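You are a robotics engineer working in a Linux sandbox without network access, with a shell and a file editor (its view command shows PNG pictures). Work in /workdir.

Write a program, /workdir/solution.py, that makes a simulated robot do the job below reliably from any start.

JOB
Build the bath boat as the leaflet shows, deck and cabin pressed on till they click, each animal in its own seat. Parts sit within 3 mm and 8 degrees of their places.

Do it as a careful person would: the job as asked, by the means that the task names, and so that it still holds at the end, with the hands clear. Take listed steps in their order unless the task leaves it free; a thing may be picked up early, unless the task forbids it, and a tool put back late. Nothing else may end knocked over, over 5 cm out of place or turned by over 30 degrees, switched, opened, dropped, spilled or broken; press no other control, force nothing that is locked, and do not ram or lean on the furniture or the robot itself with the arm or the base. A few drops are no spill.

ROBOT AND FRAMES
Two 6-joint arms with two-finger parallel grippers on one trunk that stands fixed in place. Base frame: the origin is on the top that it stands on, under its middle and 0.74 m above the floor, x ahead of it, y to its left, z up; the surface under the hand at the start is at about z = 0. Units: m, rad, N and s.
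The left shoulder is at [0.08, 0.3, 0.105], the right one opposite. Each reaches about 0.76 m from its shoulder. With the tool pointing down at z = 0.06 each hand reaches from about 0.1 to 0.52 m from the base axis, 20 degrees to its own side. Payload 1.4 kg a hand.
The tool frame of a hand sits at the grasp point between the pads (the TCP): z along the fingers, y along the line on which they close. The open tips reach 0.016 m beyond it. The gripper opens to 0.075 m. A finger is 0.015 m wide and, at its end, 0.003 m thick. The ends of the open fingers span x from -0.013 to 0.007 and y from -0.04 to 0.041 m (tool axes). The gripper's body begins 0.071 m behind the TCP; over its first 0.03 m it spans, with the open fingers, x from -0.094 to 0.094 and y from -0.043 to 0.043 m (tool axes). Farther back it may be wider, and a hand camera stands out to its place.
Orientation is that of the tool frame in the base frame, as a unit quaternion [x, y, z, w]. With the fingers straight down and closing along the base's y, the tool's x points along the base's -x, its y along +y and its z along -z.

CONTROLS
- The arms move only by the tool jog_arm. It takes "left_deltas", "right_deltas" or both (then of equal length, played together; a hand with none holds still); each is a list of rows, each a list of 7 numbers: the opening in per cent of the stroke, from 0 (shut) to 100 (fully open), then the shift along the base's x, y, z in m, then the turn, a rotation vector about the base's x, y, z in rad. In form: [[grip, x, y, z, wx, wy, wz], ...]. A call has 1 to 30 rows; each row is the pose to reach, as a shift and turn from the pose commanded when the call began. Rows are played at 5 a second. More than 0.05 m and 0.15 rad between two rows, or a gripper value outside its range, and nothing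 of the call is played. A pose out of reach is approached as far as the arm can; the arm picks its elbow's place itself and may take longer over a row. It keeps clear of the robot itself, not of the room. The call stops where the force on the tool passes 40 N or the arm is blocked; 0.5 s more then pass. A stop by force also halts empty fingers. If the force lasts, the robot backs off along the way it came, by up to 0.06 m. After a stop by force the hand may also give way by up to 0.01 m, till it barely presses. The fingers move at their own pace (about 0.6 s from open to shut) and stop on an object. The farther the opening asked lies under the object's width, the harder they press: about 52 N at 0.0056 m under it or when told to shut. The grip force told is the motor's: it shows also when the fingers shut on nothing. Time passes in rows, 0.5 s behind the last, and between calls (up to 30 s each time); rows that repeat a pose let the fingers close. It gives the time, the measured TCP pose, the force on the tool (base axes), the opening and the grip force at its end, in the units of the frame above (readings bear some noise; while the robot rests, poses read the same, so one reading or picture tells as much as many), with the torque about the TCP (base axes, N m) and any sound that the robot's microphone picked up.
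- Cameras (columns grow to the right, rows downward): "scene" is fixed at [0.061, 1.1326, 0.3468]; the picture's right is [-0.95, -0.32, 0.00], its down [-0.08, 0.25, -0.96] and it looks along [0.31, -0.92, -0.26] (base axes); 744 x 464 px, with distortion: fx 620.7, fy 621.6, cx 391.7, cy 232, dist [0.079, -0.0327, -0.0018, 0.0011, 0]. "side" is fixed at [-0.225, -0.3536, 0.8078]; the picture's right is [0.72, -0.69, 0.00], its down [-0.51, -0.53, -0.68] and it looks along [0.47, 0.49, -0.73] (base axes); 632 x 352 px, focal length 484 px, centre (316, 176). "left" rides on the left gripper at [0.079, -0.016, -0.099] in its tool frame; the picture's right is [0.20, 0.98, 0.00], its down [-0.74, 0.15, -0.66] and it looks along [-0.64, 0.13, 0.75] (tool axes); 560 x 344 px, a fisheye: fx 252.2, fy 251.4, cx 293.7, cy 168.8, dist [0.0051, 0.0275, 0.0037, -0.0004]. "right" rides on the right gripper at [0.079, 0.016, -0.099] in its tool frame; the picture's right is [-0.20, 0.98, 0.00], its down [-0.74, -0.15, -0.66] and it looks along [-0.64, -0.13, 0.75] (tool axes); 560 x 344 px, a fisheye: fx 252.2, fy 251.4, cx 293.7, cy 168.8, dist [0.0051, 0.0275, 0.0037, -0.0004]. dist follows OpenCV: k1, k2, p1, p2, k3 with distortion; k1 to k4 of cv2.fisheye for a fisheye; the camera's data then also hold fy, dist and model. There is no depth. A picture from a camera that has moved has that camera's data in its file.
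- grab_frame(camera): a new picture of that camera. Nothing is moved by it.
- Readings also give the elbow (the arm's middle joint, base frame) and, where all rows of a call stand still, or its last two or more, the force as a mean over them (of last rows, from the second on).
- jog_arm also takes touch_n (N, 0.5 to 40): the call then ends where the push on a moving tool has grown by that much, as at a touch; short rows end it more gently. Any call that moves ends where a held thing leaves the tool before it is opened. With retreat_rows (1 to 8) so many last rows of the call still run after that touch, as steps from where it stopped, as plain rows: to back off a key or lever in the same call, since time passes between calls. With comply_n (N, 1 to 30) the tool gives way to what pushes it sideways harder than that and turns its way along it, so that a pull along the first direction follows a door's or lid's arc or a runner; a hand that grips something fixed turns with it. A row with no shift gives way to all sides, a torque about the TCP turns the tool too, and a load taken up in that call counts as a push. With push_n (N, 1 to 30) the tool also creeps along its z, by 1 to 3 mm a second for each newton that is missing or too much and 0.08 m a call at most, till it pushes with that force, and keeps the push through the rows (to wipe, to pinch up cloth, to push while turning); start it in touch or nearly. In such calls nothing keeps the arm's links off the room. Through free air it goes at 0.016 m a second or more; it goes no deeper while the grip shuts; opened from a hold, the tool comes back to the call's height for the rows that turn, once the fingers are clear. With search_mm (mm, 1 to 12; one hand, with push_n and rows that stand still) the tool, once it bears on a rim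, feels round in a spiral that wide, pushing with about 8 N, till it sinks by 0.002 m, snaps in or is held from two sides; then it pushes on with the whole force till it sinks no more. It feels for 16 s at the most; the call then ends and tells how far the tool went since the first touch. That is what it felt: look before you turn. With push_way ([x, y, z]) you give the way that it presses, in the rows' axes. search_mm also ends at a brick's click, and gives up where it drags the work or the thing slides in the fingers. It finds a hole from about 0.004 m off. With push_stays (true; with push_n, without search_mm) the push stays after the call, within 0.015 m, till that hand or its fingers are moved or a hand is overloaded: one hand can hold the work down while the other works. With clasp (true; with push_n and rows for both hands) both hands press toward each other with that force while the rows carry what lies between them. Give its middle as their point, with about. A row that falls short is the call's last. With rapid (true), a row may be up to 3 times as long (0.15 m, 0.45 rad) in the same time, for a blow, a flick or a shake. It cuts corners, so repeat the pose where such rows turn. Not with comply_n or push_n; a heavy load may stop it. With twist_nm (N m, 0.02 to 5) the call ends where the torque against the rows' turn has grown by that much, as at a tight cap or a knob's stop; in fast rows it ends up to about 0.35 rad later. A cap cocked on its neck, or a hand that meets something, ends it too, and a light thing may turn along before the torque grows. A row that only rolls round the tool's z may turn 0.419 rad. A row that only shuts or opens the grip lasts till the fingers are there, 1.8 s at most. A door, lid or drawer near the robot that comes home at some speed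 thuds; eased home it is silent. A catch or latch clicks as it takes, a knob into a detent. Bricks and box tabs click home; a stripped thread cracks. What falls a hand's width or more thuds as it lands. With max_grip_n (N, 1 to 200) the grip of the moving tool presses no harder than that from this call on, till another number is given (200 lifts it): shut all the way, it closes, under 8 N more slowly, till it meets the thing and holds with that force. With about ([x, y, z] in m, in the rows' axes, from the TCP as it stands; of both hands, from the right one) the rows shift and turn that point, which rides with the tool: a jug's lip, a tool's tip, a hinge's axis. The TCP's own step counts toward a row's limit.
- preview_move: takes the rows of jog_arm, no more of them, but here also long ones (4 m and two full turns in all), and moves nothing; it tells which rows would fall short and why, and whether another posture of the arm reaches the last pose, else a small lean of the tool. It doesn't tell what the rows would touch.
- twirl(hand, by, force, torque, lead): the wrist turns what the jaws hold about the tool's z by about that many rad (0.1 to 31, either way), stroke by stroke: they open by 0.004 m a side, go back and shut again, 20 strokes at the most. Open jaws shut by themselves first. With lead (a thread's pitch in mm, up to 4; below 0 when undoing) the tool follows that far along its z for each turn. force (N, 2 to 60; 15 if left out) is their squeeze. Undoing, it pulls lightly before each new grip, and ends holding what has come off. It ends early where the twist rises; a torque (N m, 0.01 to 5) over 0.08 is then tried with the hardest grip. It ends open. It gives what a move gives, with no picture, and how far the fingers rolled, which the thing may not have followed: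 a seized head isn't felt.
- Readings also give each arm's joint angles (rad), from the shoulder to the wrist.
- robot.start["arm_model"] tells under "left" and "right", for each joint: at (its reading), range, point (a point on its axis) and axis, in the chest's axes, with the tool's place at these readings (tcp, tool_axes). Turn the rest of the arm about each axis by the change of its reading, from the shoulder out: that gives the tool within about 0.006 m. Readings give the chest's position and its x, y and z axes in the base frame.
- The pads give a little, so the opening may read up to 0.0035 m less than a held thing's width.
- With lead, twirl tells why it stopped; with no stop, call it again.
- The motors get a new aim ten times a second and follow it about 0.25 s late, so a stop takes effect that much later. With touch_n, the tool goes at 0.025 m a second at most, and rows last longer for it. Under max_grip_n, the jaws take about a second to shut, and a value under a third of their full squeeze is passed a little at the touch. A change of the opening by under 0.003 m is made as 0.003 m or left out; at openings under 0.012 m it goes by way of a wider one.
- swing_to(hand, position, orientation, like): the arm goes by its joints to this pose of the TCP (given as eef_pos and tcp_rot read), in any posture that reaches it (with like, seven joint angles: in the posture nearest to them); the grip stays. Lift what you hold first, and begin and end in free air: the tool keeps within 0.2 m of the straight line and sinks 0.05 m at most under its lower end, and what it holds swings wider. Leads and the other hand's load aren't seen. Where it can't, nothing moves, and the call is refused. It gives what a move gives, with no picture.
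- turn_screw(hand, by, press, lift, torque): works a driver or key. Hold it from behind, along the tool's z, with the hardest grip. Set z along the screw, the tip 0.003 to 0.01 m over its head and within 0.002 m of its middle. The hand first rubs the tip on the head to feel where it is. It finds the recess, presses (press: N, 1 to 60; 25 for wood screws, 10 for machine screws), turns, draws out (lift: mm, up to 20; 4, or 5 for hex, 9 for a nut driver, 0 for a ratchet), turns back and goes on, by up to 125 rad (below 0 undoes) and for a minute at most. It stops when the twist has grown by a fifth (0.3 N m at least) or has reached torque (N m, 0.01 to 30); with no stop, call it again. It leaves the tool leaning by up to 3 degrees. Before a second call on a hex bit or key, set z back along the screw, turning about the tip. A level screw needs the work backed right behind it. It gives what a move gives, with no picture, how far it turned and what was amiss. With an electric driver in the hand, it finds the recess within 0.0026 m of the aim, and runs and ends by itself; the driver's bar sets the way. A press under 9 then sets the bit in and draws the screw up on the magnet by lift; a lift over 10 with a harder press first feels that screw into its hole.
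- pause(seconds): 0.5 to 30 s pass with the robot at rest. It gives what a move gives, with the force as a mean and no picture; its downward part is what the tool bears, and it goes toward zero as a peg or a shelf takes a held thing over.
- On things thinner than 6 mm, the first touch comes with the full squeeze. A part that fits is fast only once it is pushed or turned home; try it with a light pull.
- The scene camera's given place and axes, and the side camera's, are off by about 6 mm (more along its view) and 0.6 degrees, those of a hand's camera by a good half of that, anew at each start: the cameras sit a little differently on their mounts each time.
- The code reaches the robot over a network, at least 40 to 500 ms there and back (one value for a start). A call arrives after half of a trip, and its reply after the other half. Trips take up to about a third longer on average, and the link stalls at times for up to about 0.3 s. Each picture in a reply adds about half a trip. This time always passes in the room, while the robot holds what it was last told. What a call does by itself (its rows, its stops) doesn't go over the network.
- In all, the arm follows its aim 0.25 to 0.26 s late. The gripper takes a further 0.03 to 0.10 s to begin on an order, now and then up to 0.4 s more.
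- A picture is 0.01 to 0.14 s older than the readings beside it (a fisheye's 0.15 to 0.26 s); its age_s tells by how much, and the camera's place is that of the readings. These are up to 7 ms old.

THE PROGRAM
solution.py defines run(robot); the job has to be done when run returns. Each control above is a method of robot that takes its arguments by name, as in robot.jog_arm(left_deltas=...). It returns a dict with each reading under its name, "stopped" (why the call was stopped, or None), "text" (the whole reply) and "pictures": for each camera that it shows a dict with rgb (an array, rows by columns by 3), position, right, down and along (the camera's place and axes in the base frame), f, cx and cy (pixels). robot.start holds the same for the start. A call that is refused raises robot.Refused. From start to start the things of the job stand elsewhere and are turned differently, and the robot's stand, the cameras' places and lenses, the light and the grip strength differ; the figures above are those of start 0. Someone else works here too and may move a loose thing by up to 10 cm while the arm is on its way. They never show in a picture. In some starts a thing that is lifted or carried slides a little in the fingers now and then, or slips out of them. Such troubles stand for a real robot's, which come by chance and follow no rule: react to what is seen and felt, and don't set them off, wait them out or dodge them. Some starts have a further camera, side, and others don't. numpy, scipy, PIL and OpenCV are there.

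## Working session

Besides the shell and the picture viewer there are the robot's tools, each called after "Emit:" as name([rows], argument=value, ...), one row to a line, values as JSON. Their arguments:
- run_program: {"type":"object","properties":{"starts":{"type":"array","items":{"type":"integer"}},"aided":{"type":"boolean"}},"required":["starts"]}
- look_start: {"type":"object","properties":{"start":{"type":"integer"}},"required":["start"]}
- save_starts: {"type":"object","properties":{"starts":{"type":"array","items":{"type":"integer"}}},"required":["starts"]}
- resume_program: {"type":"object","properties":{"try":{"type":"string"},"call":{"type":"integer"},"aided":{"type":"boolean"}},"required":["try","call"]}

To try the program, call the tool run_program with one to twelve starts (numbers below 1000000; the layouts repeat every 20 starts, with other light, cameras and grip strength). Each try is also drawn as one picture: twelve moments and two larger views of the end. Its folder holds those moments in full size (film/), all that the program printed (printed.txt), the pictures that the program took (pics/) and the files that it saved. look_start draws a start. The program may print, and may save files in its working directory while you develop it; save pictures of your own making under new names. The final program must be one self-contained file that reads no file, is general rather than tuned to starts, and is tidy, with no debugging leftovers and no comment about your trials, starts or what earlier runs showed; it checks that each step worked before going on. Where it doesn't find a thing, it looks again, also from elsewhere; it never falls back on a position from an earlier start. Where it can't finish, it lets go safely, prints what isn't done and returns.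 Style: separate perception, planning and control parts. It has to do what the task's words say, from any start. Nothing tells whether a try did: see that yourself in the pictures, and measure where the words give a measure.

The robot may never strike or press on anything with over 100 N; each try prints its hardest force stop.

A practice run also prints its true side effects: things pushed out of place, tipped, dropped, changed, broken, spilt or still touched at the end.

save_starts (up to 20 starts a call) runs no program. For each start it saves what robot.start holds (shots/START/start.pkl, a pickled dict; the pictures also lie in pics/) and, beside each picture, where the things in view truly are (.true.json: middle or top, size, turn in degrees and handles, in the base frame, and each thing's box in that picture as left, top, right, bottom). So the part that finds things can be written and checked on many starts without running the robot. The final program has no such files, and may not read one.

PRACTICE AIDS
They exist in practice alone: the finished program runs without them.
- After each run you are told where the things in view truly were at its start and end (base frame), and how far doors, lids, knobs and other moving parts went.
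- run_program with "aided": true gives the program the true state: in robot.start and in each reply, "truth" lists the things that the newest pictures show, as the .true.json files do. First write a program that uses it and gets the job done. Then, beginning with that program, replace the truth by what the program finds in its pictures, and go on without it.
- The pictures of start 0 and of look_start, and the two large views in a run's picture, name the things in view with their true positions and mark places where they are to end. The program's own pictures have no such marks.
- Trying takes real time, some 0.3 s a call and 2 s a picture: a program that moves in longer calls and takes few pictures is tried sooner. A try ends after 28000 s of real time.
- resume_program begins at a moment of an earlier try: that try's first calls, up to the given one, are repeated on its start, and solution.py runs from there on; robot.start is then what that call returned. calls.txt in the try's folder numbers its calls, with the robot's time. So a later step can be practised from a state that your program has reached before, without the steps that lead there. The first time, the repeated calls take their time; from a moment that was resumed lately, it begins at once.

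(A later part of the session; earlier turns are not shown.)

```bash
cd /workdir/src; cat 50_driver.py
```

```text
# ======================================================================================
# Control: the motors
# ======================================================================================


class Setback(Exception):
    """Something didn't go as planned; the step is taken up again from what is then seen."""

    def __init__(self, reason, gravity=1):
        super().__init__(reason)
        self.gravity = gravity


MISHAPS = (Setback, ValueError, IndexError, RuntimeError)  # with what a poor picture can lead to


class Driver:
    """Moves the arms through joint readings, commanding each joint ahead by its friction."""

    LAG = np.array([7, 17, 13, 10, 13, 10]) / 1000
    STIFFNESS = np.array([80, 80, 80, 10, 10, 10])  # N m / rad
    RUN_UP = np.array([9, 20, 18, 18, 12, 9]) / 1000  # how far a joint must run to stop as expected

    def __init__(self, robot, world):
        self.robot, self.world = robot, world
        self.commands = {side: arm.joints for side, arm in world.arms.items()}
        self.grips = dict.fromkeys(SIDES, 100.0)
        self.ways = {side: np.zeros(6) for side in SIDES}  # the way in which each joint is driven
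        self.runs = {side: np.ones(6) for side in SIDES}  # the same in the last approach
        self.practice = dict.fromkeys(SIDES, 0)  # how many approaches were made in this posture
        self.reply, self.heard = robot.start, ""

    def look(self, camera):
        return self.world.observe(camera, self.robot.grab_frame(camera=camera)["pictures"][camera])

    def push_on(self, arm):
        """The force with which a resting tool presses down."""
        return self.reply.get(arm.side + "_mean force", self.reply[arm.side + "_wrist_force"])[2]

    def send(self, arm, commands):
        """Play joint commands; a stop before their end is a setback."""
        if np.isnan(commands).any():
            raise Setback("a pose is out of reach")
        rows = [self.commands[arm.side]]
        for command in commands:
            rows += list(self._steps(arm.sign, rows[-1], command))
        for begin in range(1, len(rows), 20):
            tools = ideal_tool(arm.sign, np.array(rows[begin - 1:begin + 20]))
            deltas = np.c_[np.full(len(tools) - 1, self.grips[arm.side]), difference(tools[1:], tools[0])]
            try:
                self.reply = self.robot.jog_arm(**{arm.side + "_deltas": deltas.tolist()})
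            except self.robot.Refused as refusal:
                raise Setback(f"a move of the {arm.side} arm was refused") from refusal
            self.heard += str(self.reply.get("heard", ""))
            self.commands[arm.side] = rows[begin + len(deltas) - 1]
            joints, fell_short = World.joints_in(self.reply, arm.side), "out of reach" in self.reply["text"]
            if self.reply["stopped"]:
                self.commands[arm.side] = joints
            elif fell_short:
                self.commands[arm.side] = joints + np.clip(self.commands[arm.side] - joints, -self.LAG, self.LAG)
            self.world.read(self.reply, self.commands)
            if arm.held and arm.width < arm.grip - 3 * MM:
                raise Setback(f"the {arm.held.name} has slipped out")
            if self.reply["stopped"]:
                raise Setback(f"the {arm.side} arm was stopped")
            if fell_short and np.abs(rows[begin + len(deltas) - 1] - self.commands[arm.side]).max() > 0.02:
                raise Setback(f"the {arm.side} arm fell short")

    @staticmethod
    def _steps(sign, start, end):
        for count in itertools.count(2):
            rows = np.linspace(start, end, count)
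            tools = ideal_tool(sign, rows)
            steps = difference(tools[1:], tools[:-1])
            if norm(steps[:, :3]).max() < 0.042 and norm(steps[:, 3:]).max() < 0.125:
                return rows[1:]

    def follow(self, arm, rows):
        """Move through rows of readings."""
        ways, commands = self.ways[arm.side], []
        for step, row in zip(np.diff(rows, axis=0, prepend=arm.joints[None]), rows):
            ways[:] = np.where(np.abs(step) > 1e-4, np.sign(step), ways)
            commands.append(row + ways * self.LAG)
        self.send(arm, commands + commands[-1:])

    def travel(self, arm, goal, floor):
        """Go to a posture round all that is in the way. Tells whether there was a way."""
        room = Room.as_it_is(self.world, arm)
        for margin in (0.02, 0.012, 0.006) if np.isfinite(goal).all() else ():
            route = room.route(arm.joints, goal, floor * margin / 0.02, margin)
            if route is not None:
                self.practice[arm.side] = 0
                self.follow(arm, np.concatenate([np.linspace(a, b, int(norm((b - a) * JOINT_PACE) / 0.04) + 2)[1:]
                                                 for a, b in zip(route, route[1:])]))
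                return True
        return False

    @staticmethod
    def line(arm, start, end, shares, ways):
        """The readings that take the tool along a straight line."""
        step = difference(end, start)
        return np.array([arm.fine_joints_for(nudge(start, share * step), ways) for share in shares])

    def glide(self, arm, end):
        """Move the tool in a straight line from where it is."""
        count = int(norm(end[:3, 3] - arm.frame[:3, 3]) / 0.007) + 2
        shares = np.r_[0, 0.02, np.linspace(0, 1, count)[1:]]
        rows = self.line(arm, arm.frame, end, shares, arm.drive)
        self.follow(arm, (rows - np.outer(1 - shares, rows[0] - arm.joints))[1:])

    def approach(self, arm, start, end, straight=0.0, learn=True):
        """Ease from `start` to `end`, each joint running one way, and learn from where it stops.

        Joints that have little to do take a run-up, which is over `straight` before the end.
        """
        side, length = arm.side, norm(end[:3, 3] - start[:3, 3])
        rates = (arm.joints_for(end) - arm.joints_for(start)) / length
        self.runs[side] = ways = np.where(np.abs(rates) > 0.15, np.sign(rates), self.runs[side])
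        times = np.linspace(0, 1, int(length / 0.007) + 7)
        shares = times ** 2 * (3 - 2 * times)
        rows = self.line(arm, start, end, shares, ways)
        run_up = np.maximum(self.RUN_UP - ways * (rows[-1] - rows[0]), 0)
        rows -= np.outer(np.maximum(1 - shares / (1 - straight / length), 0), ways * run_up)
        rows = ways * np.minimum.accumulate((ways * rows)[::-1])[::-1]
        count = int(norm(start[:3, 3] - arm.frame[:3, 3]) / 0.008) + 1
        back = self.line(arm, arm.frame, start, np.arange(1, count) / count, -ways).reshape(-1, 6)
        self.ways[side] = ways.copy()
        lead = ways * self.LAG
        self.send(arm, [*(back - lead * (np.abs(rates) > 0.15)), rows[0] - lead, rows[0] - lead,
                        rows[0] + lead / 2, *(rows[1:] + lead), rows[-1] + lead])
        if learn:
            self.practice[side] += 1
            overrun = np.clip(arm.joints - rows[-1], -0.015, 0.015)
            note("overrun", (overrun * 1000).round(), ways, show6(joint_twists(arm.sign, arm.links) @ overrun))
            self.commands[side] = self.commands[side] + overrun * max(1 / self.practice[side], 0.4)

    def carry_on(self, arm, start, end):
        """Go on along the line of the last approach, into touch or not."""
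        ways = self.runs[arm.side]
        count = int(norm(end[:3, 3] - start[:3, 3]) / 0.002) + 2
        rows = self.line(arm, start, end, np.r_[np.linspace(0, 1, count)[1:], 1, 1], ways)
        self.send(arm, rows + ways * self.LAG)

    def press(self, arm, point, force):
        """Bear straight down through a point, commanding each joint ahead by its share of the load."""
        load = -force * UP
        torques = np.r_[load, np.cross(point - arm.links[6, :3, 3], load)] @ joint_twists(arm.sign, arm.links)
        lead = torques / self.STIFFNESS
        goal = arm.joints + lead + np.clip(lead, -self.LAG, self.LAG)
        self.send(arm, [*np.linspace(self.commands[arm.side], goal, 4)[1:], goal, goal])

    def relax(self, arm):
        """Stop pressing, and stay."""
        self.ways[arm.side] = np.zeros(6)
        self.send(arm, np.linspace(self.commands[arm.side], arm.joints, 3)[1:])

    def set_fingers(self, arm, width):
        self.grips[arm.side] = float(np.clip(100 * width / STROKE, 0, 100))
        self.send(arm, [self.commands[arm.side]])
```

```bash
cd /workdir/src; cat 52_skills.py 60_job.py
```

```text
# ======================================================================================
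# Control: looking, picking and placing
# ======================================================================================


class Worker:
    """The skills of the two hands, each checked by their cameras."""

    def __init__(self, robot):
        self.world = World(robot.start)
        self.driver, self.scout = Driver(robot, self.world), Scout(self.world)
        for name, picture in sorted(robot.start["pictures"].items(), key=lambda item: item[0] in SIDES):
            self.scout.take_in(self.world.observe(name, picture))

    def look(self, arm):
        look = self.driver.look(arm.side)
        self.scout.take_in(look)
        return look

    def sight(self, arm, thing, surely=False):
        """Look, and tell whether some of a thing is seen. That it is gone is a setback."""
        seen = any(other.root is thing.root for other in self.look(arm).fits)
        if not thing.root.found or surely and not seen:
            self.scout.renew(thing.frame[:3, 3])
            raise Setback(f"the {thing.name} isn't seen where it was")
        return seen

    def visit(self, views):
        """Take a picture from the best of the views that can be got to."""
        for _, arm, joints in views[:6]:
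            if self.driver.travel(arm, joints, SAFE_HEIGHT):
                return self.look(arm)
        return None

    def survey(self, wanted, most=30):
        """Look over the table until the wanted parts are found or nothing is left to see."""
        for _ in range(most):
            if all(part.found for part in wanted):
                return
            views = self.scout.next_views()
            if not views or views[0][0] < 4 or self.visit(views) is None:
                return

    def examine(self, parts):
        """Take a picture of some parts from a new side."""
        points = np.array([carry(part.frame, part.mesh.middle) for part in parts])
        return self.visit(self.scout.views_of(points, np.ones(len(points))))

    def park(self, arm, other_links):
        """Fold an arm where it leaves room for the other one."""
        for joints in waiting_postures(self.world, arm, other_links)[:40:5]:
            if self.driver.travel(arm, joints, SAFE_HEIGHT):
                return

    def make_way(self, arm, other_links):
        room = Room(self.world, arm, arm.width, without=self.world.things)
        room.avoid(other_links)
        if np.min(arm.sign * arm.links[3:, 1, 3]) < 0.2 or room.clearance(arm.joints[None])[0] < 0.02:
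            self.park(arm, other_links)

    def reach(self, arm, tool, floor):
        goal = arm.joints_for(tool)
        if np.isnan(goal).any():
            raise Setback("a pose is out of reach")
        self.make_way(self.world.other(arm), arm.links_at(goal))
        if not self.driver.travel(arm, goal, floor):
            raise Setback(f"the {arm.side} arm finds no way")

    def withdraw(self, arm):
        """Get some room: lift a load straight up, or draw empty fingers back."""
        way = UP if arm.held else -arm.frame[:3, 2]
        distance = Room.as_it_is(self.world, arm).way_out(arm.frame, way, LIFT)
        if distance > 0:
            self.driver.glide(arm, shift(*way * distance) @ arm.frame)

    def pick(self, hop):
        part, arm, driver, grasps = hop.part, hop.arm, self.driver, grasps_of(hop.part.design)
        depth, width, planned = grasps.depths[hop.pick], grasps.widths[hop.pick], part.frame

        def tool(back=0.0):
            return backed(part.frame @ grasps.tools[hop.pick], back)

        driver.set_fingers(arm, width + PICK_SLACK)
        self.reach(arm, tool(depth + 2 * STANDOFF), TALLEST_PART + 0.01)
        self.sight(arm, part)
        for back in (depth + STANDOFF, 0, 0, 0):
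            moved = difference(part.frame, planned)
            if norm(moved[:3]) > 0.02 or norm(moved[3:]) > 0.35:
                raise Setback(f"the {part.name} lies otherwise than planned for")
            driver.approach(arm, tool(max(back, depth) + STANDOFF), tool(back), max(depth + 3 * MM - back, 0))
            self.sight(arm, part, surely=back > 0)
            error = np.abs(difference(tool(), arm.frame).reshape(2, 3) @ arm.frame[:3, :3])
            note("pick error", show6(error.ravel()))
            if np.all(error < [(2 * MM, 2.5 * MM, 1.7 * MM), (3 * DEG,) * 3]):
                break
        if norm(error[0]) > 4 * MM:
            raise Setback(f"the fingers don't get to the {part.name}")
        driver.set_fingers(arm, 0)
        note("width", arm.width, width)
        if not -4.5 * MM < arm.width - width < 2 * MM:
            part.loosen(part.play(5, 10))
            driver.set_fingers(arm, width + PICK_SLACK)
            raise Setback(f"the fingers missed the {part.name}")
        self.world.table.known = np.r_[self.world.table.known, part.footprint]
        self._take_hold(arm, part, grasps.pinch_of(hop.pick), grasps.tools[hop.pick])
        self.withdraw(arm)
        self.look(arm)
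        note("in hand", show6(difference(invert(part.local), grasps.tools[hop.pick])))

    @staticmethod
    def _take_hold(arm, part, pinch, grasp):
        """Let a part ride on a hand whose pads have centred it and squared its faces."""
        point, closing = carry(part.frame, np.array(pinch.at) * MM), arm.frame[:3, 1]
        about_point = lever(arm.frame[:3, :3], part.frame[:3, 3] - point)
        part.loosen(about_point @ spread((0.4, 3, 0.3), (1.5, 0.7, 3)) @ about_point.T)
        part.taken_from = part.frame
        part.hand_to(arm, 0)
        part.touched, arm.held, arm.grip = False, part, arm.width
        skew = np.cross(part.frame[:3, :3] @ grasp[:3, 1], closing)
        axes = [unit(np.cross(part.frame[:3, 2], closing))] + [part.frame[:3, 2]] * (pinch.ways != ANY_WAY)
        part.constrain(arm, np.array([np.r_[closing, np.cross(point - part.frame[:3, 3], closing)]]
                                     + [np.r_[0, 0, 0, axis] for axis in axes]),
                       np.r_[closing @ (arm.frame[:3, 3] - point), np.array(axes) @ skew],
                       [0.3 * MM] + [1.2 * DEG] * len(axes))

    def let_go(self, arm, parent):
        """Open as widely as there is room, and draw back."""
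        part, arm.held = arm.held, None
        part.hand_to(parent, spread((0.6, 0.6, 1.2), 1.5))
        for slack in (PICK_SLACK, 0.008, RELEASE_SLACK):
            width = np.clip(arm.grip + slack + 1 * MM, 0.013, STROKE)
            if Room(self.world, arm, width, without=[part]).clearance(arm.joints[None])[0] > 2.5 * MM:
                break
        self.driver.set_fingers(arm, width)
        self.withdraw(arm)

    def put_down(self, hop):
        part, arm, driver, grasps = hop.part, hop.arm, self.driver, grasps_of(hop.part.design)
        site = hop.site @ grasps.tools[hop.place] @ invert(grasps.tools[hop.pick])

        def tool(height):
            return raised(site, height) @ invert(part.local)

        self.reach(arm, tool(2 * LIFT), 0)
        self.look(arm)
        driver.approach(arm, tool(2 * LIFT), tool(LIFT))
        driver.approach(arm, tool(LIFT), tool(0), learn=False)
        for height in np.array([-2.5, -5, -7.5, -10]) * MM:
            driver.carry_on(arm, tool(height + 2.5 * MM), tool(height))
            note("put", show6(difference(part.frame, site)), driver.push_on(arm))
            if part.frame[2, 3] - site[2, 3] > height + 1.5 * MM:
                break
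        else:
            raise Setback(f"nothing bears the {part.name}")
        self.let_go(arm, None)
        if part.upright:
            part.lay(1, 2)
        else:
            part.loosen(spread(2, 4))
        self.sight(arm, part)


class Seating:
    """Gets a held part into its seat: lines it up by sight, and tries again where it meets a rim."""

    TRIES = 10

    def __init__(self, worker, hop):
        part = hop.part
        self.worker, self.world, self.driver = worker, worker.world, worker.driver
        self.part, self.arm, self.entry = part, hop.arm, part.design.entry * MM
        self.base = self.world.parts[part.design.base]
        self.boat, tools = self.base.root, grasps_of(part.design).tools
        self.turn = tools[hop.place] @ invert(tools[hop.pick])
        self.aside = np.zeros(2)  # a deliberate offset, to feel for the way in
        self.clear = self.entry + max(Room.as_it_is(self.world, self.arm).way_out(self.tool(self.entry), UP, 6 * MM), 6 * MM)

    def tool(self, height):
        """The tool pose at which the part is that high over its seat."""
        return seat_of(self.world, self.part) @ shift(*self.aside, height) @ self.turn @ invert(self.part.local)

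    def offset(self):
        return difference(invert(seat_of(self.world, self.part)) @ self.part.frame, shift(*self.aside) @ self.turn)

    def carry_out(self):
        worker, arm, planned = self.worker, self.arm, self.boat.frame
        self._find_boat()
        if norm(difference(self.boat.frame, planned) * [1, 1, 1, 0.1, 0.1, 0.1]) > 0.02:
            raise Setback("the boat has moved")
        self.driver.approach(arm, self.tool(self.clear + LIFT), self.tool(self.clear))
        for attempt in range(self.TRIES):
            self.aside = max(attempt - 2, 0) ** 0.5 * 0.6 * MM * rot_z(2.4 * attempt)[:2, 0]
            self._line_up()
            if self._enter() and self._go_home():
                return self._leave()
            worker.withdraw(arm)
            self.boat.lay(0.5, 0.5)
            if attempt % 4 == 1:
                worker.examine([self.part])
        raise Setback(f"the {self.part.name} doesn't go in")

    def _find_boat(self):
        """Come over the seat with the boat seen anew, from the side if the load hides it."""
        over = self.tool(self.clear + LIFT)
        self.worker.reach(self.arm, over, 0)
        if self.worker.sight(self.arm, self.boat):
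            return
        for side in BOTH:
            joints = self.arm.joints_for(shift(*self.boat.frame[:3, :3] @ (0, 0.05 * side, 0.02)) @ over)
            if self.driver.travel(self.arm, joints, 0) and self.worker.sight(self.arm, self.boat):
                return self.worker.reach(self.arm, self.tool(self.clear + LIFT), 0)
        self.worker.sight(self.arm, self.boat, surely=True)

    def _approach(self, height, learn):
        self.driver.approach(self.arm, self.tool(self.clear + LIFT), self.tool(height), self.clear - height, learn)

    def _line_up(self):
        self.worker.sight(self.arm, self.boat)
        for _ in range(4):
            self._approach(self.entry + 3 * MM, learn=True)
            self.worker.sight(self.arm, self.boat)
            note("hover", show6(self.offset() - np.eye(6)[2] * self.entry), show6(np.sqrt(np.diag(self.world.belief.doubt(self.part.jacobian_against(self.base))))))
            if norm(self.offset()[:2]) < 0.9 * MM and norm(self.offset()[3:]) < 1.2 * DEG:
                return

    def _enter(self):
        """Lower the part a little way in, and tell whether it went."""
        self.boat.touched, self.driver.heard = True, ""
        self._approach(self.entry - 1 * MM, learn=False)
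        self.driver.carry_on(self.arm, self.tool(self.entry - 1 * MM), self.tool(self.entry - 5 * MM))
        self.worker.sight(self.arm, self.boat)
        note("enter", show6(self.offset() - np.eye(6)[2] * self.entry), self.driver.push_on(self.arm))
        sunk = self.entry - self.offset()[2]
        return sunk > (1.3 if self.entry < 6 * MM else 2.2) * MM and norm(self.offset()[:2]) < 4 * MM

    def _go_home(self):
        """Lower the part to its seat; press one that has a catch until it is heard to click."""
        self.driver.carry_on(self.arm, self.tool(self.entry - 5 * MM), self.tool(-2 * MM))
        note("home", show6(self.offset()), self.driver.push_on(self.arm), self.driver.heard)
        if not self.part.design.clicks:
            return True
        for force in (8, 13, 18, 23, 28, 32):
            self.driver.press(self.arm, carry(self.arm.frame, (0, 0, FINGER_TIP - 2 * MM)), force)
            note("press", force, show6(self.offset()), self.driver.reply[self.arm.side + "_mean force"], self.driver.reply[self.arm.side + "_wrist_torque"], self.driver.heard)
            if any(sound in self.driver.heard for sound in ("snap", "click")):
                return True
        self.driver.relax(self.arm)
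        return False

    def _leave(self):
        self.driver.relax(self.arm)
        self.worker.let_go(self.arm, self.base)
        self.boat.lay(0.7, 0.5)
# ======================================================================================
# The job
# ======================================================================================


class Builder:
    """Goes through the leaflet's steps, and takes up again whatever goes wrong."""

    PATIENCE = 12  # how many setbacks one step may have

    def __init__(self, robot):
        self.worker = Worker(robot)
        self.world, self.driver = self.worker.world, self.worker.driver
        self.hull = self.world.parts["hull"]
        self.done, self.cleared = set(), set()
        self.setbacks = dict.fromkeys(self.world.parts.values(), 0)
        self.hop = None

    @property
    def undone(self):
        return [part for part in self.world.parts.values() if part not in self.done]

    def build(self):
        while self.undone and self.setbacks[self.undone[0]] < self.PATIENCE:
            part, self.hop = self.undone[0], None
            try:
                self._advance(part)
                self._inspect()
            except MISHAPS as mishap:
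                print(f"At the {part.name}: {mishap}.")
                note("mishap", "" if isinstance(mishap, Setback) else __import__("traceback").format_exc())
                self.setbacks[part] += getattr(mishap, "gravity", 1)
                self._recover()
        for arm in self.world.arms.values():
            self._wind_up(arm)

    def _advance(self, part):
        """Make one hop that serves a step."""
        if part is self.hull:
            self.worker.survey(self.world.parts.values())
        self._find([self.hull, part])
        self.hop = hop = self._choose(part)
        note("==", part.name, hop and hop.part.name, hop and hop_text(self.world, hop.part, hop))
        if hop is None and part is self.hull and not part.held:
            return self.done.add(part)
        if hop is None:
            self.worker.examine([part])
            raise Setback("no grasp is in reach", 3)
        if not hop.part.held:
            self.worker.pick(hop)
        if hop.site is None:
            Seating(self.worker, hop).carry_out()
            return self._verify(part, hop.arm)
        self.worker.put_down(hop)
        self.setbacks[part] += 0.5
        if part is self.hull:
            self.done.add(part)
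        elif hop.part is not part:
            self.cleared.add(hop.part)

    def _choose(self, part):
        """The hop for a step: with its own part, or with one that is, or will be, in the way."""
        world = self.world
        if part is self.hull:
            return plan_berth(world, part)
        others = [other for other in self.undone if other is not part]
        for other in others:
            if other.held:
                return plan_clearing(world, other)
        if part.held:
            return plan_hop(world, part)
        movable = [other for other in others if other.loose and other not in self.cleared]
        hops = itertools.chain((plan_clearing(world, other) for other in movable if boxed_in(world, other)),
                               (plan_hop(world, part) for _ in [0]),
                               (plan_clearing(world, other) for other in hindrances(world, part) if other in movable))
        return next(filter(None, hops), None)

    def _find(self, parts):
        for _ in range(2):
            self.worker.survey(parts)
            lost = [part for part in parts if not part.found]
            if not lost:
                return
            for part in lost:
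                part.may_lie = True
            self.worker.scout.renew()
        raise Setback(f"the {lost[0].name} isn't to be seen", 6)

    def _verify(self, part, arm):
        """See that a part that has been let go sits as it should."""
        seen = part in self.worker.look(arm).fits
        note("seated", seen, show6(seat_error(self.world, part)))
        for _ in range(3):
            if seen and sits_well(self.world, part):
                axes = lever(seat_of(self.world, part)[:3, :3].T, np.zeros(3))[:5]
                part.constrain(part.parent, axes, -seat_error(self.world, part)[:5], [0.7 * MM] * 3 + [0.7 * DEG] * 2)
                return self.done.add(part)
            part.loosen(spread(1.5, 3))
            look = self.worker.examine([part])
            seen = look is not None and part in look.fits
            note("seated", seen, show6(seat_error(self.world, part)))
        self._undo(part, seen)
        raise Setback(f"the {part.name} doesn't sit right", 0)

    def _inspect(self):
        """Look again at parts that pictures have spoken against, and at all of them in the end."""
        suspects = [part for part in self.world.parts.values() if part in self.done and part.seated
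                    and part.parent is not self.hull and not part.design.clicks
                    and (part.denials > 1 or not self.undone)]
        for part in suspects:
            part.loosen(spread(1, 2))
            part.denials = min(part.denials, 1)
        for _ in range(3 * bool(suspects)):
            self.worker.examine(suspects)
        for part in suspects:
            note("inspect", part.name, part.denials, show6(seat_error(self.world, part)))
            if part in self.done and (part.denials > 2 or not sits_well(self.world, part)):
                print(f"The {part.name} has left its seat.")
                self._undo(part, seen=part.denials <= 2)

    def _undo(self, part, seen):
        """Take a part, and all on it, for loose again."""
        for other in self.world.parts.values():
            if other.parent is part:
                self._undo(other, seen)
        self.done.discard(part)
        self.setbacks[part] += 2
        part.hand_to(None, 0)
        if not seen:
            part.lose()
            self.worker.scout.renew(part.frame[:3, 3])

    def _recover(self):
        """Bring the hands into the open, with what they still hold."""
        if self.hop is not None:
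            grasps = grasps_of(self.hop.part.design)
            self.hop.part.dislike += 0.4 * np.exp(-grasps.gaps_from(grasps.tools[self.hop.pick]) / 0.4)
        for arm in self.world.arms.values():
            with contextlib.suppress(*MISHAPS):
                self.driver.relax(arm)
            if arm.held and arm.width < arm.grip - 3 * MM:
                arm.held.lose()
                arm.held = None
                self.worker.scout.renew(arm.frame[:3, 3])
            with contextlib.suppress(*MISHAPS):
                self.worker.withdraw(arm)
        if self.hull.touched:
            self.hull.lay(2, 2)

    def _wind_up(self, arm):
        """Put down what a hand still holds, at worst where it came from, and take the hand away."""
        for attempt in range(3):
            try:
                if part := arm.held:
                    hop = plan_clearing(self.world, part) if attempt < 2 else None
                    self.worker.put_down(hop or Hop(part, arm, 0, 0, part.taken_from, 0))
                return self.worker.park(arm, self.world.other(arm).links)
            except MISHAPS:
                self._recover()


def run(robot):
    builder = Builder(robot)
    builder.build()
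    print("Not done: " + ", ".join(part.name for part in builder.undone) if builder.undone else "The boat is built.")
```

```bash
cd /workdir/src; cat 00_header.py 10_maths.py 24_robot.py 26_job.py 32_belief.py
```

```text
import contextlib
import dataclasses
import functools
import itertools
import math

import cv2
import numpy as np
from scipy import ndimage
from scipy.linalg import block_diag
from scipy.sparse.csgraph import dijkstra
from scipy.spatial import ConvexHull, cKDTree
from scipy.spatial.transform import Rotation

# ======================================================================================
# Poses
# ======================================================================================

MM = 0.001
DEG = math.pi / 180
UP = np.array([0.0, 0.0, 1.0])
DOWN = np.diag([-1.0, 1.0, -1.0])


def rot_about(axis, angle):
    i, j = (axis + 1) % 3, (axis + 2) % 3
    result = np.zeros(np.shape(angle) + (3, 3))
    result[..., axis, axis] = 1
    result[..., i, i] = result[..., j, j] = np.cos(angle)
    result[..., j, i] = np.sin(angle)
    result[..., i, j] = -result[..., j, i]
    return result


rot_x, rot_y, rot_z = (functools.partial(rot_about, axis) for axis in range(3))


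def rot_exp(vector):
    return Rotation.from_rotvec(np.array(vector, float)).as_matrix()


def rot_log(matrix):
    return Rotation.from_matrix(matrix).as_rotvec()


def pose(rotation=None, position=(0, 0, 0)):
    """One frame, or a stack of them."""
    rotation = np.eye(3) if rotation is None else rotation
    stack = np.broadcast_shapes(np.shape(rotation)[:-2], np.shape(position)[:-1])
    result = np.zeros(stack + (4, 4))
    result[..., :3, :3], result[..., :3, 3], result[..., 3, 3] = rotation, position, 1
    return result


def shift(x=0.0, y=0.0, z=0.0):
    return pose(None, (x, y, z))


def invert(frame):
    back = frame[..., :3, :3].swapaxes(-1, -2)
    return pose(back, -(back @ frame[..., :3, 3:])[..., 0])


def carry(frame, points):
    """Points given in `frame`, expressed in the frame's parent."""
    origin = frame[:3, 3] if frame.ndim == 2 else frame[..., None, :3, 3]
    return np.asarray(points) @ frame[..., :3, :3].swapaxes(-1, -2) + origin


def nudge(frame, step):
    """Shift and turn a frame about its own origin, along its parent's axes."""
    return pose(rot_exp(step[..., 3:]) @ frame[..., :3, :3], frame[..., :3, 3] + step[..., :3])


def difference(to, start):
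    """The step for which nudge(start, step) is `to`."""
    turn = rot_log(to[..., :3, :3] @ start[..., :3, :3].swapaxes(-1, -2))
    return np.concatenate([to[..., :3, 3] - start[..., :3, 3], turn], -1)


def lever(axes, arm):
    """How a step along `axes` at one point moves a frame that lies `arm` away from it."""
    result = np.zeros((6, 6))
    result[:3, :3] = result[3:, 3:] = axes
    result[:3, 3:] = np.cross(axes.T, arm).T
    return result


def spread(millimetres, degrees):
    """Covariance of a pose from its standard deviations."""
    return np.diag(np.r_[np.broadcast_to(millimetres, 3) * MM,
                         np.broadcast_to(degrees, 3) * DEG] ** 2)


def norm(vectors):
    return np.sqrt(np.einsum("...i,...i->...", vectors, vectors))


def unit(vectors):
    vectors = np.asarray(vectors, float)
    return vectors / (norm(vectors)[..., None] + 1e-15)


def wrap(angle):
    return (angle + np.pi) % (2 * np.pi) - np.pi


def heading(frame):
    return np.arctan2(frame[..., 1, 0], frame[..., 0, 0])


def turn_onto(a, b):
    """The smallest rotation that takes direction a to direction b."""
    axis = np.cross(a, b)
    if norm(axis) < 1e-9:
        axis = np.cross(a, np.eye(3)[np.argmin(np.abs(a))])
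    return rot_exp(unit(axis) * math.acos(np.clip(unit(a) @ unit(b), -1, 1)))


def sphere_points(count):
    z = (2 * np.arange(count) + 1) / count - 1
    angle = np.arange(count) * np.pi * (3 - math.sqrt(5))
    return np.c_[np.sqrt(1 - z * z) * np.cos(angle), np.sqrt(1 - z * z) * np.sin(angle), z]


def root(covariance):
    """A matrix that turns unit noise (in rows) into noise of this covariance."""
    values, vectors = np.linalg.eigh(covariance)
    return (vectors * np.sqrt(np.maximum(values, 0))).T

# ======================================================================================
# Models: the robot
# ======================================================================================

SIDES = {"left": 1, "right": -1}
UPPER_ARM, FOREARM, ELBOW_RISE, WRIST_DROP = 0.264, 0.245, 0.06, 0.074
WRIST_TO_TOOL = np.array([0.044, 0, 0.1663])
JOINT_LOW = np.array([-2.583, -1.535, 0.035, -1.535, 0.035, -2.059])
JOINT_HIGH = np.array([3.019, 2.059, 3.054, 1.535, 3.106, 2.059])
SAFE_LOW = np.array([-2.5, -1.0, 0.55, -1.43, 0.4, -1.95])
SAFE_HIGH = np.array([2.5, 1.95, 2.85, 1.47, 2.75, 1.95])
STROKE = 0.075
FINGER_TIP = 0.0157

FINGER_SECTIONS = [  # z, front and back x, inner and outer y at the front, inner y at the back
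    (-56.7, 4.8, -80, 3.8, 25.3, 3.8), (-50.2, 4.8, -65.7, 3.2, 25.1, 3.8),
    (-11.2, 6.7, -29.2, 0.7, 7.1, 0.6), (15.7, 6.1, -5.5, -0.1, 2.7, -0.2)]


def finger_mesh(sign):
    return Mesh([loft([[(back, sign * heel, z), (front, sign * inner, z), (front, sign * outer, z),
                        (back, sign * (heel + outer) / 2, z)]
                       for z, front, back, inner, outer, heel in FINGER_SECTIONS], BLACK)])


FINGERS = [finger_mesh(sign) for sign in BOTH]
PALM = Mesh([], [prism(rectangle(-94, 4, -64, 64), -84, -54, BLACK),
                 rod((-44, 0, -84), (-44, 0, -195), (31, 31), BLACK)])
HAND_SPACE = Mesh([], [prism(rectangle(-94, 100, -64, 64), -125, -50, BLACK), *PALM.vague,
                       prism(rectangle(-65, 8, -64, 64), -50, 16, BLACK)])
LINKS = [
    Mesh([], [prism(centred(76, 204), -110, -100, BLACK), rod((0, 0, -105), (0, 0, -35), (42, 36), BLACK)]),
    Mesh([], [prism(centred(90, 76, 10), -40, 35, BLACK)]),
    Mesh([], [prism(centred(62, 62), 0, 200, WHITE), prism(centred(74, 74), 200, 298, BLACK)]),
    Mesh([], [prism(rectangle(50, 220, -28, 28), 32, 88, WHITE), prism(centred(90, 74, 15), -30, 92, BLACK)]),
    Mesh([], [prism(centred(66, 70), -35, 33, BLACK), rod((25, 0, -74), (98, 0, -74), (35, 35), BLACK)]),
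]
SHOULDER_SPACE = Mesh([], [*LINKS[0].vague, rod((0, 0, -40), (0, 0, 130), (75, 90), BLACK, 12)])
POST = Mesh([], [rod((0, 0, 0), (0, 0, 45), (52, 52), WHITE), rod((0, 0, 45), (0, 0, 100), (42, 30), BLACK),
                 rod((0, 0, 80), (-175, 0, 560), (22, 22), BLACK)])


@functools.lru_cache(8)
def gripper_mesh(width):
    return Mesh([placed(mesh.solids[0], np.eye(3), (0, sign * width / 2 / MM, 0))
                 for mesh, sign in zip(FINGERS, BOTH)])


def foot_of(sign):
    return shift(0.06, 0.3 * sign, 0.105)


def link_frames(sign, q):
    """The frames of an ideal arm's foot, five links and tool, stacked on the third-last axis."""
    q = np.moveaxis(np.asarray(q), -1, 0)
    steps = [pose(rot_z(-sign * q[0])), pose(rot_y(q[1]), (0.02, 0, 0)),
             pose(rot_y(q[2] - np.pi / 2), (0, 0, UPPER_ARM)),
             pose(rot_y(q[3] - np.pi / 2), (FOREARM, 0, ELBOW_RISE)),
             pose(rot_x(sign * (q[4] - np.pi / 2)), (0, 0, -WRIST_DROP)),
             pose(rot_z(sign * q[5])) @ pose(DOWN) @ pose(None, WRIST_TO_TOOL)]
    foot = np.broadcast_to(foot_of(sign), steps[0].shape)
    return np.stack(list(itertools.accumulate(steps, np.matmul, initial=foot)), -3)


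def ideal_tool(sign, q):
    return link_frames(sign, q)[..., 6, :, :]


def ideal_joints(sign, tool):
    """The joints that take an ideal arm's tool to a pose; NaN where it is too far."""
    wrist = tool[..., :3, 3] - tool[..., :3, :3] @ WRIST_TO_TOOL - foot_of(sign)[:3, 3]
    bearing = np.arctan2(wrist[..., 1], wrist[..., 0])
    turn = rot_z(-bearing) @ tool[..., :3, :3] @ DOWN
    pitch = np.arctan2(turn[..., 0, 2], turn[..., 2, 2])
    out = norm(wrist[..., :2]) - 0.02 + WRIST_DROP * np.sin(pitch)
    up = wrist[..., 2] + WRIST_DROP * np.cos(pitch)
    lower_arm = math.hypot(FOREARM, ELBOW_RISE)
    cosine = (out ** 2 + up ** 2 - UPPER_ARM ** 2 - lower_arm ** 2) / (2 * UPPER_ARM * lower_arm)
    bend = np.arccos(np.where(np.abs(cosine) < 1, cosine, np.nan))
    shoulder = np.arctan2(out, up) - np.arctan2(lower_arm * np.sin(bend),
                                                UPPER_ARM + lower_arm * cosine)
    elbow = bend + math.atan2(ELBOW_RISE, FOREARM)
    return np.stack([-sign * bearing, shoulder, elbow, wrap(pitch + np.pi - shoulder - elbow),
                     np.pi / 2 - sign * np.arcsin(np.clip(turn[..., 1, 2], -1, 1)),
                     sign * np.arctan2(turn[..., 1, 0], turn[..., 1, 1])], -1)


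def joint_twists(sign, frames):
    """How each joint moves and turns the tool: a 6 x 6 matrix with a column for each."""
    axes = np.array([-sign * frames[1, :3, 2], frames[2, :3, 1], frames[3, :3, 1],
                     frames[4, :3, 1], sign * frames[5, :3, 0], -sign * frames[6, :3, 2]])
    pivots = frames[[1, 2, 3, 4, 5, 5], :3, 3]
    return np.c_[np.cross(axes, frames[6, :3, 3] - pivots), axes].T


def gravity_torques(sign, q):
    """The torque (N m) that the arm's own weight puts on each joint."""
    frames = link_frames(sign, q)
    twists, tool = joint_twists(sign, frames), frames[6, :3, 3]
    shoulder, elbow, forearm_end, wrist = frames[2:6, :3, 3]
    loads = [((shoulder + elbow) / 2, 1.4), ((elbow + forearm_end) / 2, 1.0),
             ((forearm_end + wrist) / 2, 0.45), (wrist, 0.4), (carry(frames[6], (-0.03, 0, -0.1)), 0.8)]
    torques = np.zeros(6)
    for last, (centre, mass) in enumerate(loads, 2):
        weight = -9.81 * mass * UP
        torques[:last] += (np.r_[weight, np.cross(centre - tool, weight)] @ twists)[:last]
    return torques


# ======================================================================================
# Models: the job
# ======================================================================================

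ROUND = 0


@dataclasses.dataclass(eq=False)
class Design:
    """A part as the leaflet shows it. Lengths are in mm."""

    name: str
    mesh: Mesh
    base: str = None  # the part that takes it
    seat: tuple = (0, 0, 0)  # where it sits on that part
    entry: float = 0  # how far over its seat it meets that part, if it is out of line
    turns: int = 1  # in how many ways it can be turned in its seat
    clicks: bool = False


FUNNEL = funnel_mesh()
STEPS = [
    Design("hull", hull_mesh()),
    Design("ballast", ballast_mesh(), "hull", (9.1, 0, 4.1), 6, 2),
    Design("wheel", wheel_mesh(), "hull", (-107.6, 0, 7.1), 13, 2),
    Design("deck", deck_mesh(), "hull", (0, 0, 35), 5, clicks=True),
    Design("hood", hood_mesh(), "deck", (-107.1, 0, 9.3), 14, 2),
    Design("cabin", cabin_mesh(), "deck", (-38.2, 0, 9.3), 10, 2, clicks=True),
    Design("roof", roof_mesh(), "cabin", (0, 0, 26.8), 6.6, 2),
    Design("aft funnel", FUNNEL, "roof", (-22.1, 0, 10.8), 12.4, ROUND),
    Design("fore funnel", FUNNEL, "roof", (22.1, 0, 10.8), 12.4, ROUND),
    Design("mast", mast_mesh(), "roof", (0, 0, 10.8), 12.4),
    Design("lifebuoy", lifebuoy_mesh(), "deck", (107, 0, 9.3), 16, ROUND),
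    Design("lion", lion_mesh(), "deck", (*SEATS["lion"], 9.3), 6.7),
    Design("giraffe", giraffe_mesh(), "deck", (*SEATS["giraffe"], 9.3), 6.7),
    Design("fox", fox_mesh(), "deck", (*SEATS["fox"], 9.3), 6.7),
]
LEAFLET = Design("leaflet", leaflet_mesh())

# ======================================================================================
# Perception: what is believed about the robot and the things
# ======================================================================================


class Belief:
    """One Gaussian over the errors of all its members: an error-state Kalman filter."""

    def __init__(self):
        self.cov = np.zeros((0, 0))
        self.members = []

    def enrol(self, member, cov):
        start = len(self.cov)
        self.cov = block_diag(self.cov, cov)
        self.members.append(member)
        return slice(start, len(self.cov))

    def restate(self, span, jacobian, noise):
        """Make one member's error a function of all errors, plus fresh noise."""
        change = np.eye(len(self.cov))
        change[span] = jacobian
        self.cov = change @ self.cov @ change.T
        self.cov[span, span] += noise

    def doubt(self, jacobian):
        return jacobian @ self.cov @ jacobian.T

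    def update(self, jacobian, information, pull):
        """Take in a measurement, given by its information and its weighted residual."""
        link = self.cov @ jacobian.T
        gain = link @ np.linalg.inv(np.eye(len(pull)) + information @ jacobian @ link)
        step = gain @ pull
        self.cov = self.cov - gain @ information @ link.T
        self.cov = (self.cov + self.cov.T) / 2
        for member in self.members:
            member.correct(step[member.span])


class Node:
    """An uncertain frame, fixed in the room or riding on a parent."""

    def __init__(self, belief, parent, local, cov):
        self.belief, self.parent, self.local = belief, parent, local
        self.span = belief.enrol(self, cov)

    @property
    def frame(self):
        return self.local if self.parent is None else self.parent.frame @ self.local

    def correct(self, step):
        self.local = nudge(self.local, step)

    def jacobian(self):
        """How the frame moves in the room with each error of the belief."""
        result, axes = np.zeros((6, len(self.belief.cov))), np.eye(3)
        if self.parent is not None:
            axes = self.parent.frame[:3, :3]
            result = lever(np.eye(3), axes @ self.local[:3, 3]) @ self.parent.jacobian()
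        result[:, self.span] += lever(axes, np.zeros(3))
        return result

    def jacobian_against(self, other):
        """How the frame seems to move, in the room's axes, while another is taken as fixed."""
        if other is None:
            return self.jacobian()
        arm = self.frame[:3, 3] - other.frame[:3, 3]
        return self.jacobian() - lever(np.eye(3), arm) @ other.jacobian()

    def put(self, parent, local, cov):
        """Start afresh at a new place."""
        self.parent, self.local = parent, local
        self.belief.restate(self.span, 0, cov)

    def hand_to(self, parent, noise):
        """Ride on another parent from now on, without moving."""
        above = np.eye(4) if parent is None else parent.frame
        jacobian = lever(above[:3, :3].T, np.zeros(3)) @ self.jacobian_against(parent)
        self.belief.restate(self.span, jacobian, noise)
        self.parent, self.local = parent, invert(above) @ self.frame

    def loosen(self, noise):
        """Allow for a movement whose covariance is given in the room's axes."""
        axes = np.eye(3) if self.parent is None else self.parent.frame[:3, :3]
        back = lever(axes.T, np.zeros(3))
        self.belief.cov[self.span, self.span] += back @ noise @ back.T

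    def constrain(self, other, rows, values, errors):
        """Take in that, as seen from another frame, this one is off by a step with rows @ step = values."""
        information = np.diag(np.asarray(errors) ** -2.0)
        self.belief.update(rows @ self.jacobian_against(other), information, information @ values)


class ArmModel:
    """Where an arm truly is for given motor readings; its frame is that of the tool.

    Its errors are the foot's pose, each joint's zero, each joint's yield under the arm's weight,
    and a slop of the tool that changes with the posture.
    """

    FOOT, ZERO, YIELD, SLOP = (slice(6 * k, 6 * k + 6) for k in range(4))
    USUAL = np.r_[10, 0, -3, 0, -15, 0, 0, 7, 0, 45, 0, 0, 0, 0.8, 0, 10, 14, 0, np.zeros(6)] / 1000
    DOUBT = np.r_[10, 6, 5, 10, 15, 10, 10, 12, 12, 40, 35, 50, 0, 1, 1, 5, 6, 0,
                  0.5, 0.5, 0.5, 2.5, 2.5, 2.5] / 1000
    BACKLASH = np.array([-3.2, -1.2, -0.2, -0.6, -0.9, -0.9]) / 1000

    def __init__(self, belief, side, joints, width):
        self.belief, self.side, self.sign = belief, side, SIDES[side]
        self.errors = self.USUAL.copy()
        self.span = belief.enrol(self, np.diag(self.DOUBT ** 2))
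        self.joints, self.drive, self.width = joints, np.zeros(6), width
        self.held, self.grip = None, 0.0  # the part between the fingers, and their opening on it
        self.correct(0)

    def correct(self, step):
        self.errors = self.errors + step
        self.foot = nudge(shift(*foot_of(self.sign)[:2, 3]), self.errors[self.FOOT])
        self.placing = self.foot @ shift(*-foot_of(self.sign)[:2, 3])
        self.torques = gravity_torques(self.sign, self.joints)
        self.bend = self.bend_at(self.torques, self.drive)
        self.links = self.placing @ link_frames(self.sign, self.joints + self.bend)
        self.frame = nudge(self.links[6], self.errors[self.SLOP])

    def bend_at(self, torques, drive):
        return self.errors[self.ZERO] + self.errors[self.YIELD] * torques + self.BACKLASH * drive

    def jacobian(self):
        twists = joint_twists(self.sign, self.links)
        result = np.zeros((6, len(self.belief.cov)))
        result[:, self.span] = np.c_[lever(np.eye(3), self.frame[:3, 3] - self.foot[:3, 3]),
                                     twists, twists * self.torques, np.eye(6)]
        return result

    def read(self, joints, drive):
        """Take new readings, with the way in which each motor is being driven (-1 to 1)."""
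        kept = math.exp(-norm(joints - self.joints) / 0.5 - norm(drive - self.drive) / 25)
        slop = slice(self.span.stop - 6, self.span.stop)
        self.belief.restate(slop, kept * np.eye(len(self.belief.cov))[slop],
                            (1 - kept ** 2) * np.diag(self.DOUBT[self.SLOP] ** 2))
        self.errors[self.SLOP] *= kept
        self.joints, self.drive = joints, drive
        self.correct(0)

    def links_at(self, joints):
        """The true frames of the links and the tool for other readings, or a stack of them."""
        return self.placing @ link_frames(self.sign, joints + self.bend)

    def joints_for(self, tool):
        """The readings at which the tool has a pose, or a stack of them; NaN out of reach."""
        joints = ideal_joints(self.sign, invert(self.placing) @ tool) - self.bend
        return np.where(np.all((joints > JOINT_LOW) & (joints < JOINT_HIGH), -1)[..., None],
                        joints, np.nan)

    def fine_joints_for(self, tool, drive):
        """The same for one pose, with the yield and the backlash that the arm will have there."""
        bare = nudge(tool, -self.errors[self.SLOP])
        true = ideal_joints(self.sign, invert(self.placing) @ bare)
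        return true - self.bend_at(gravity_torques(self.sign, true - self.bend), drive)
```

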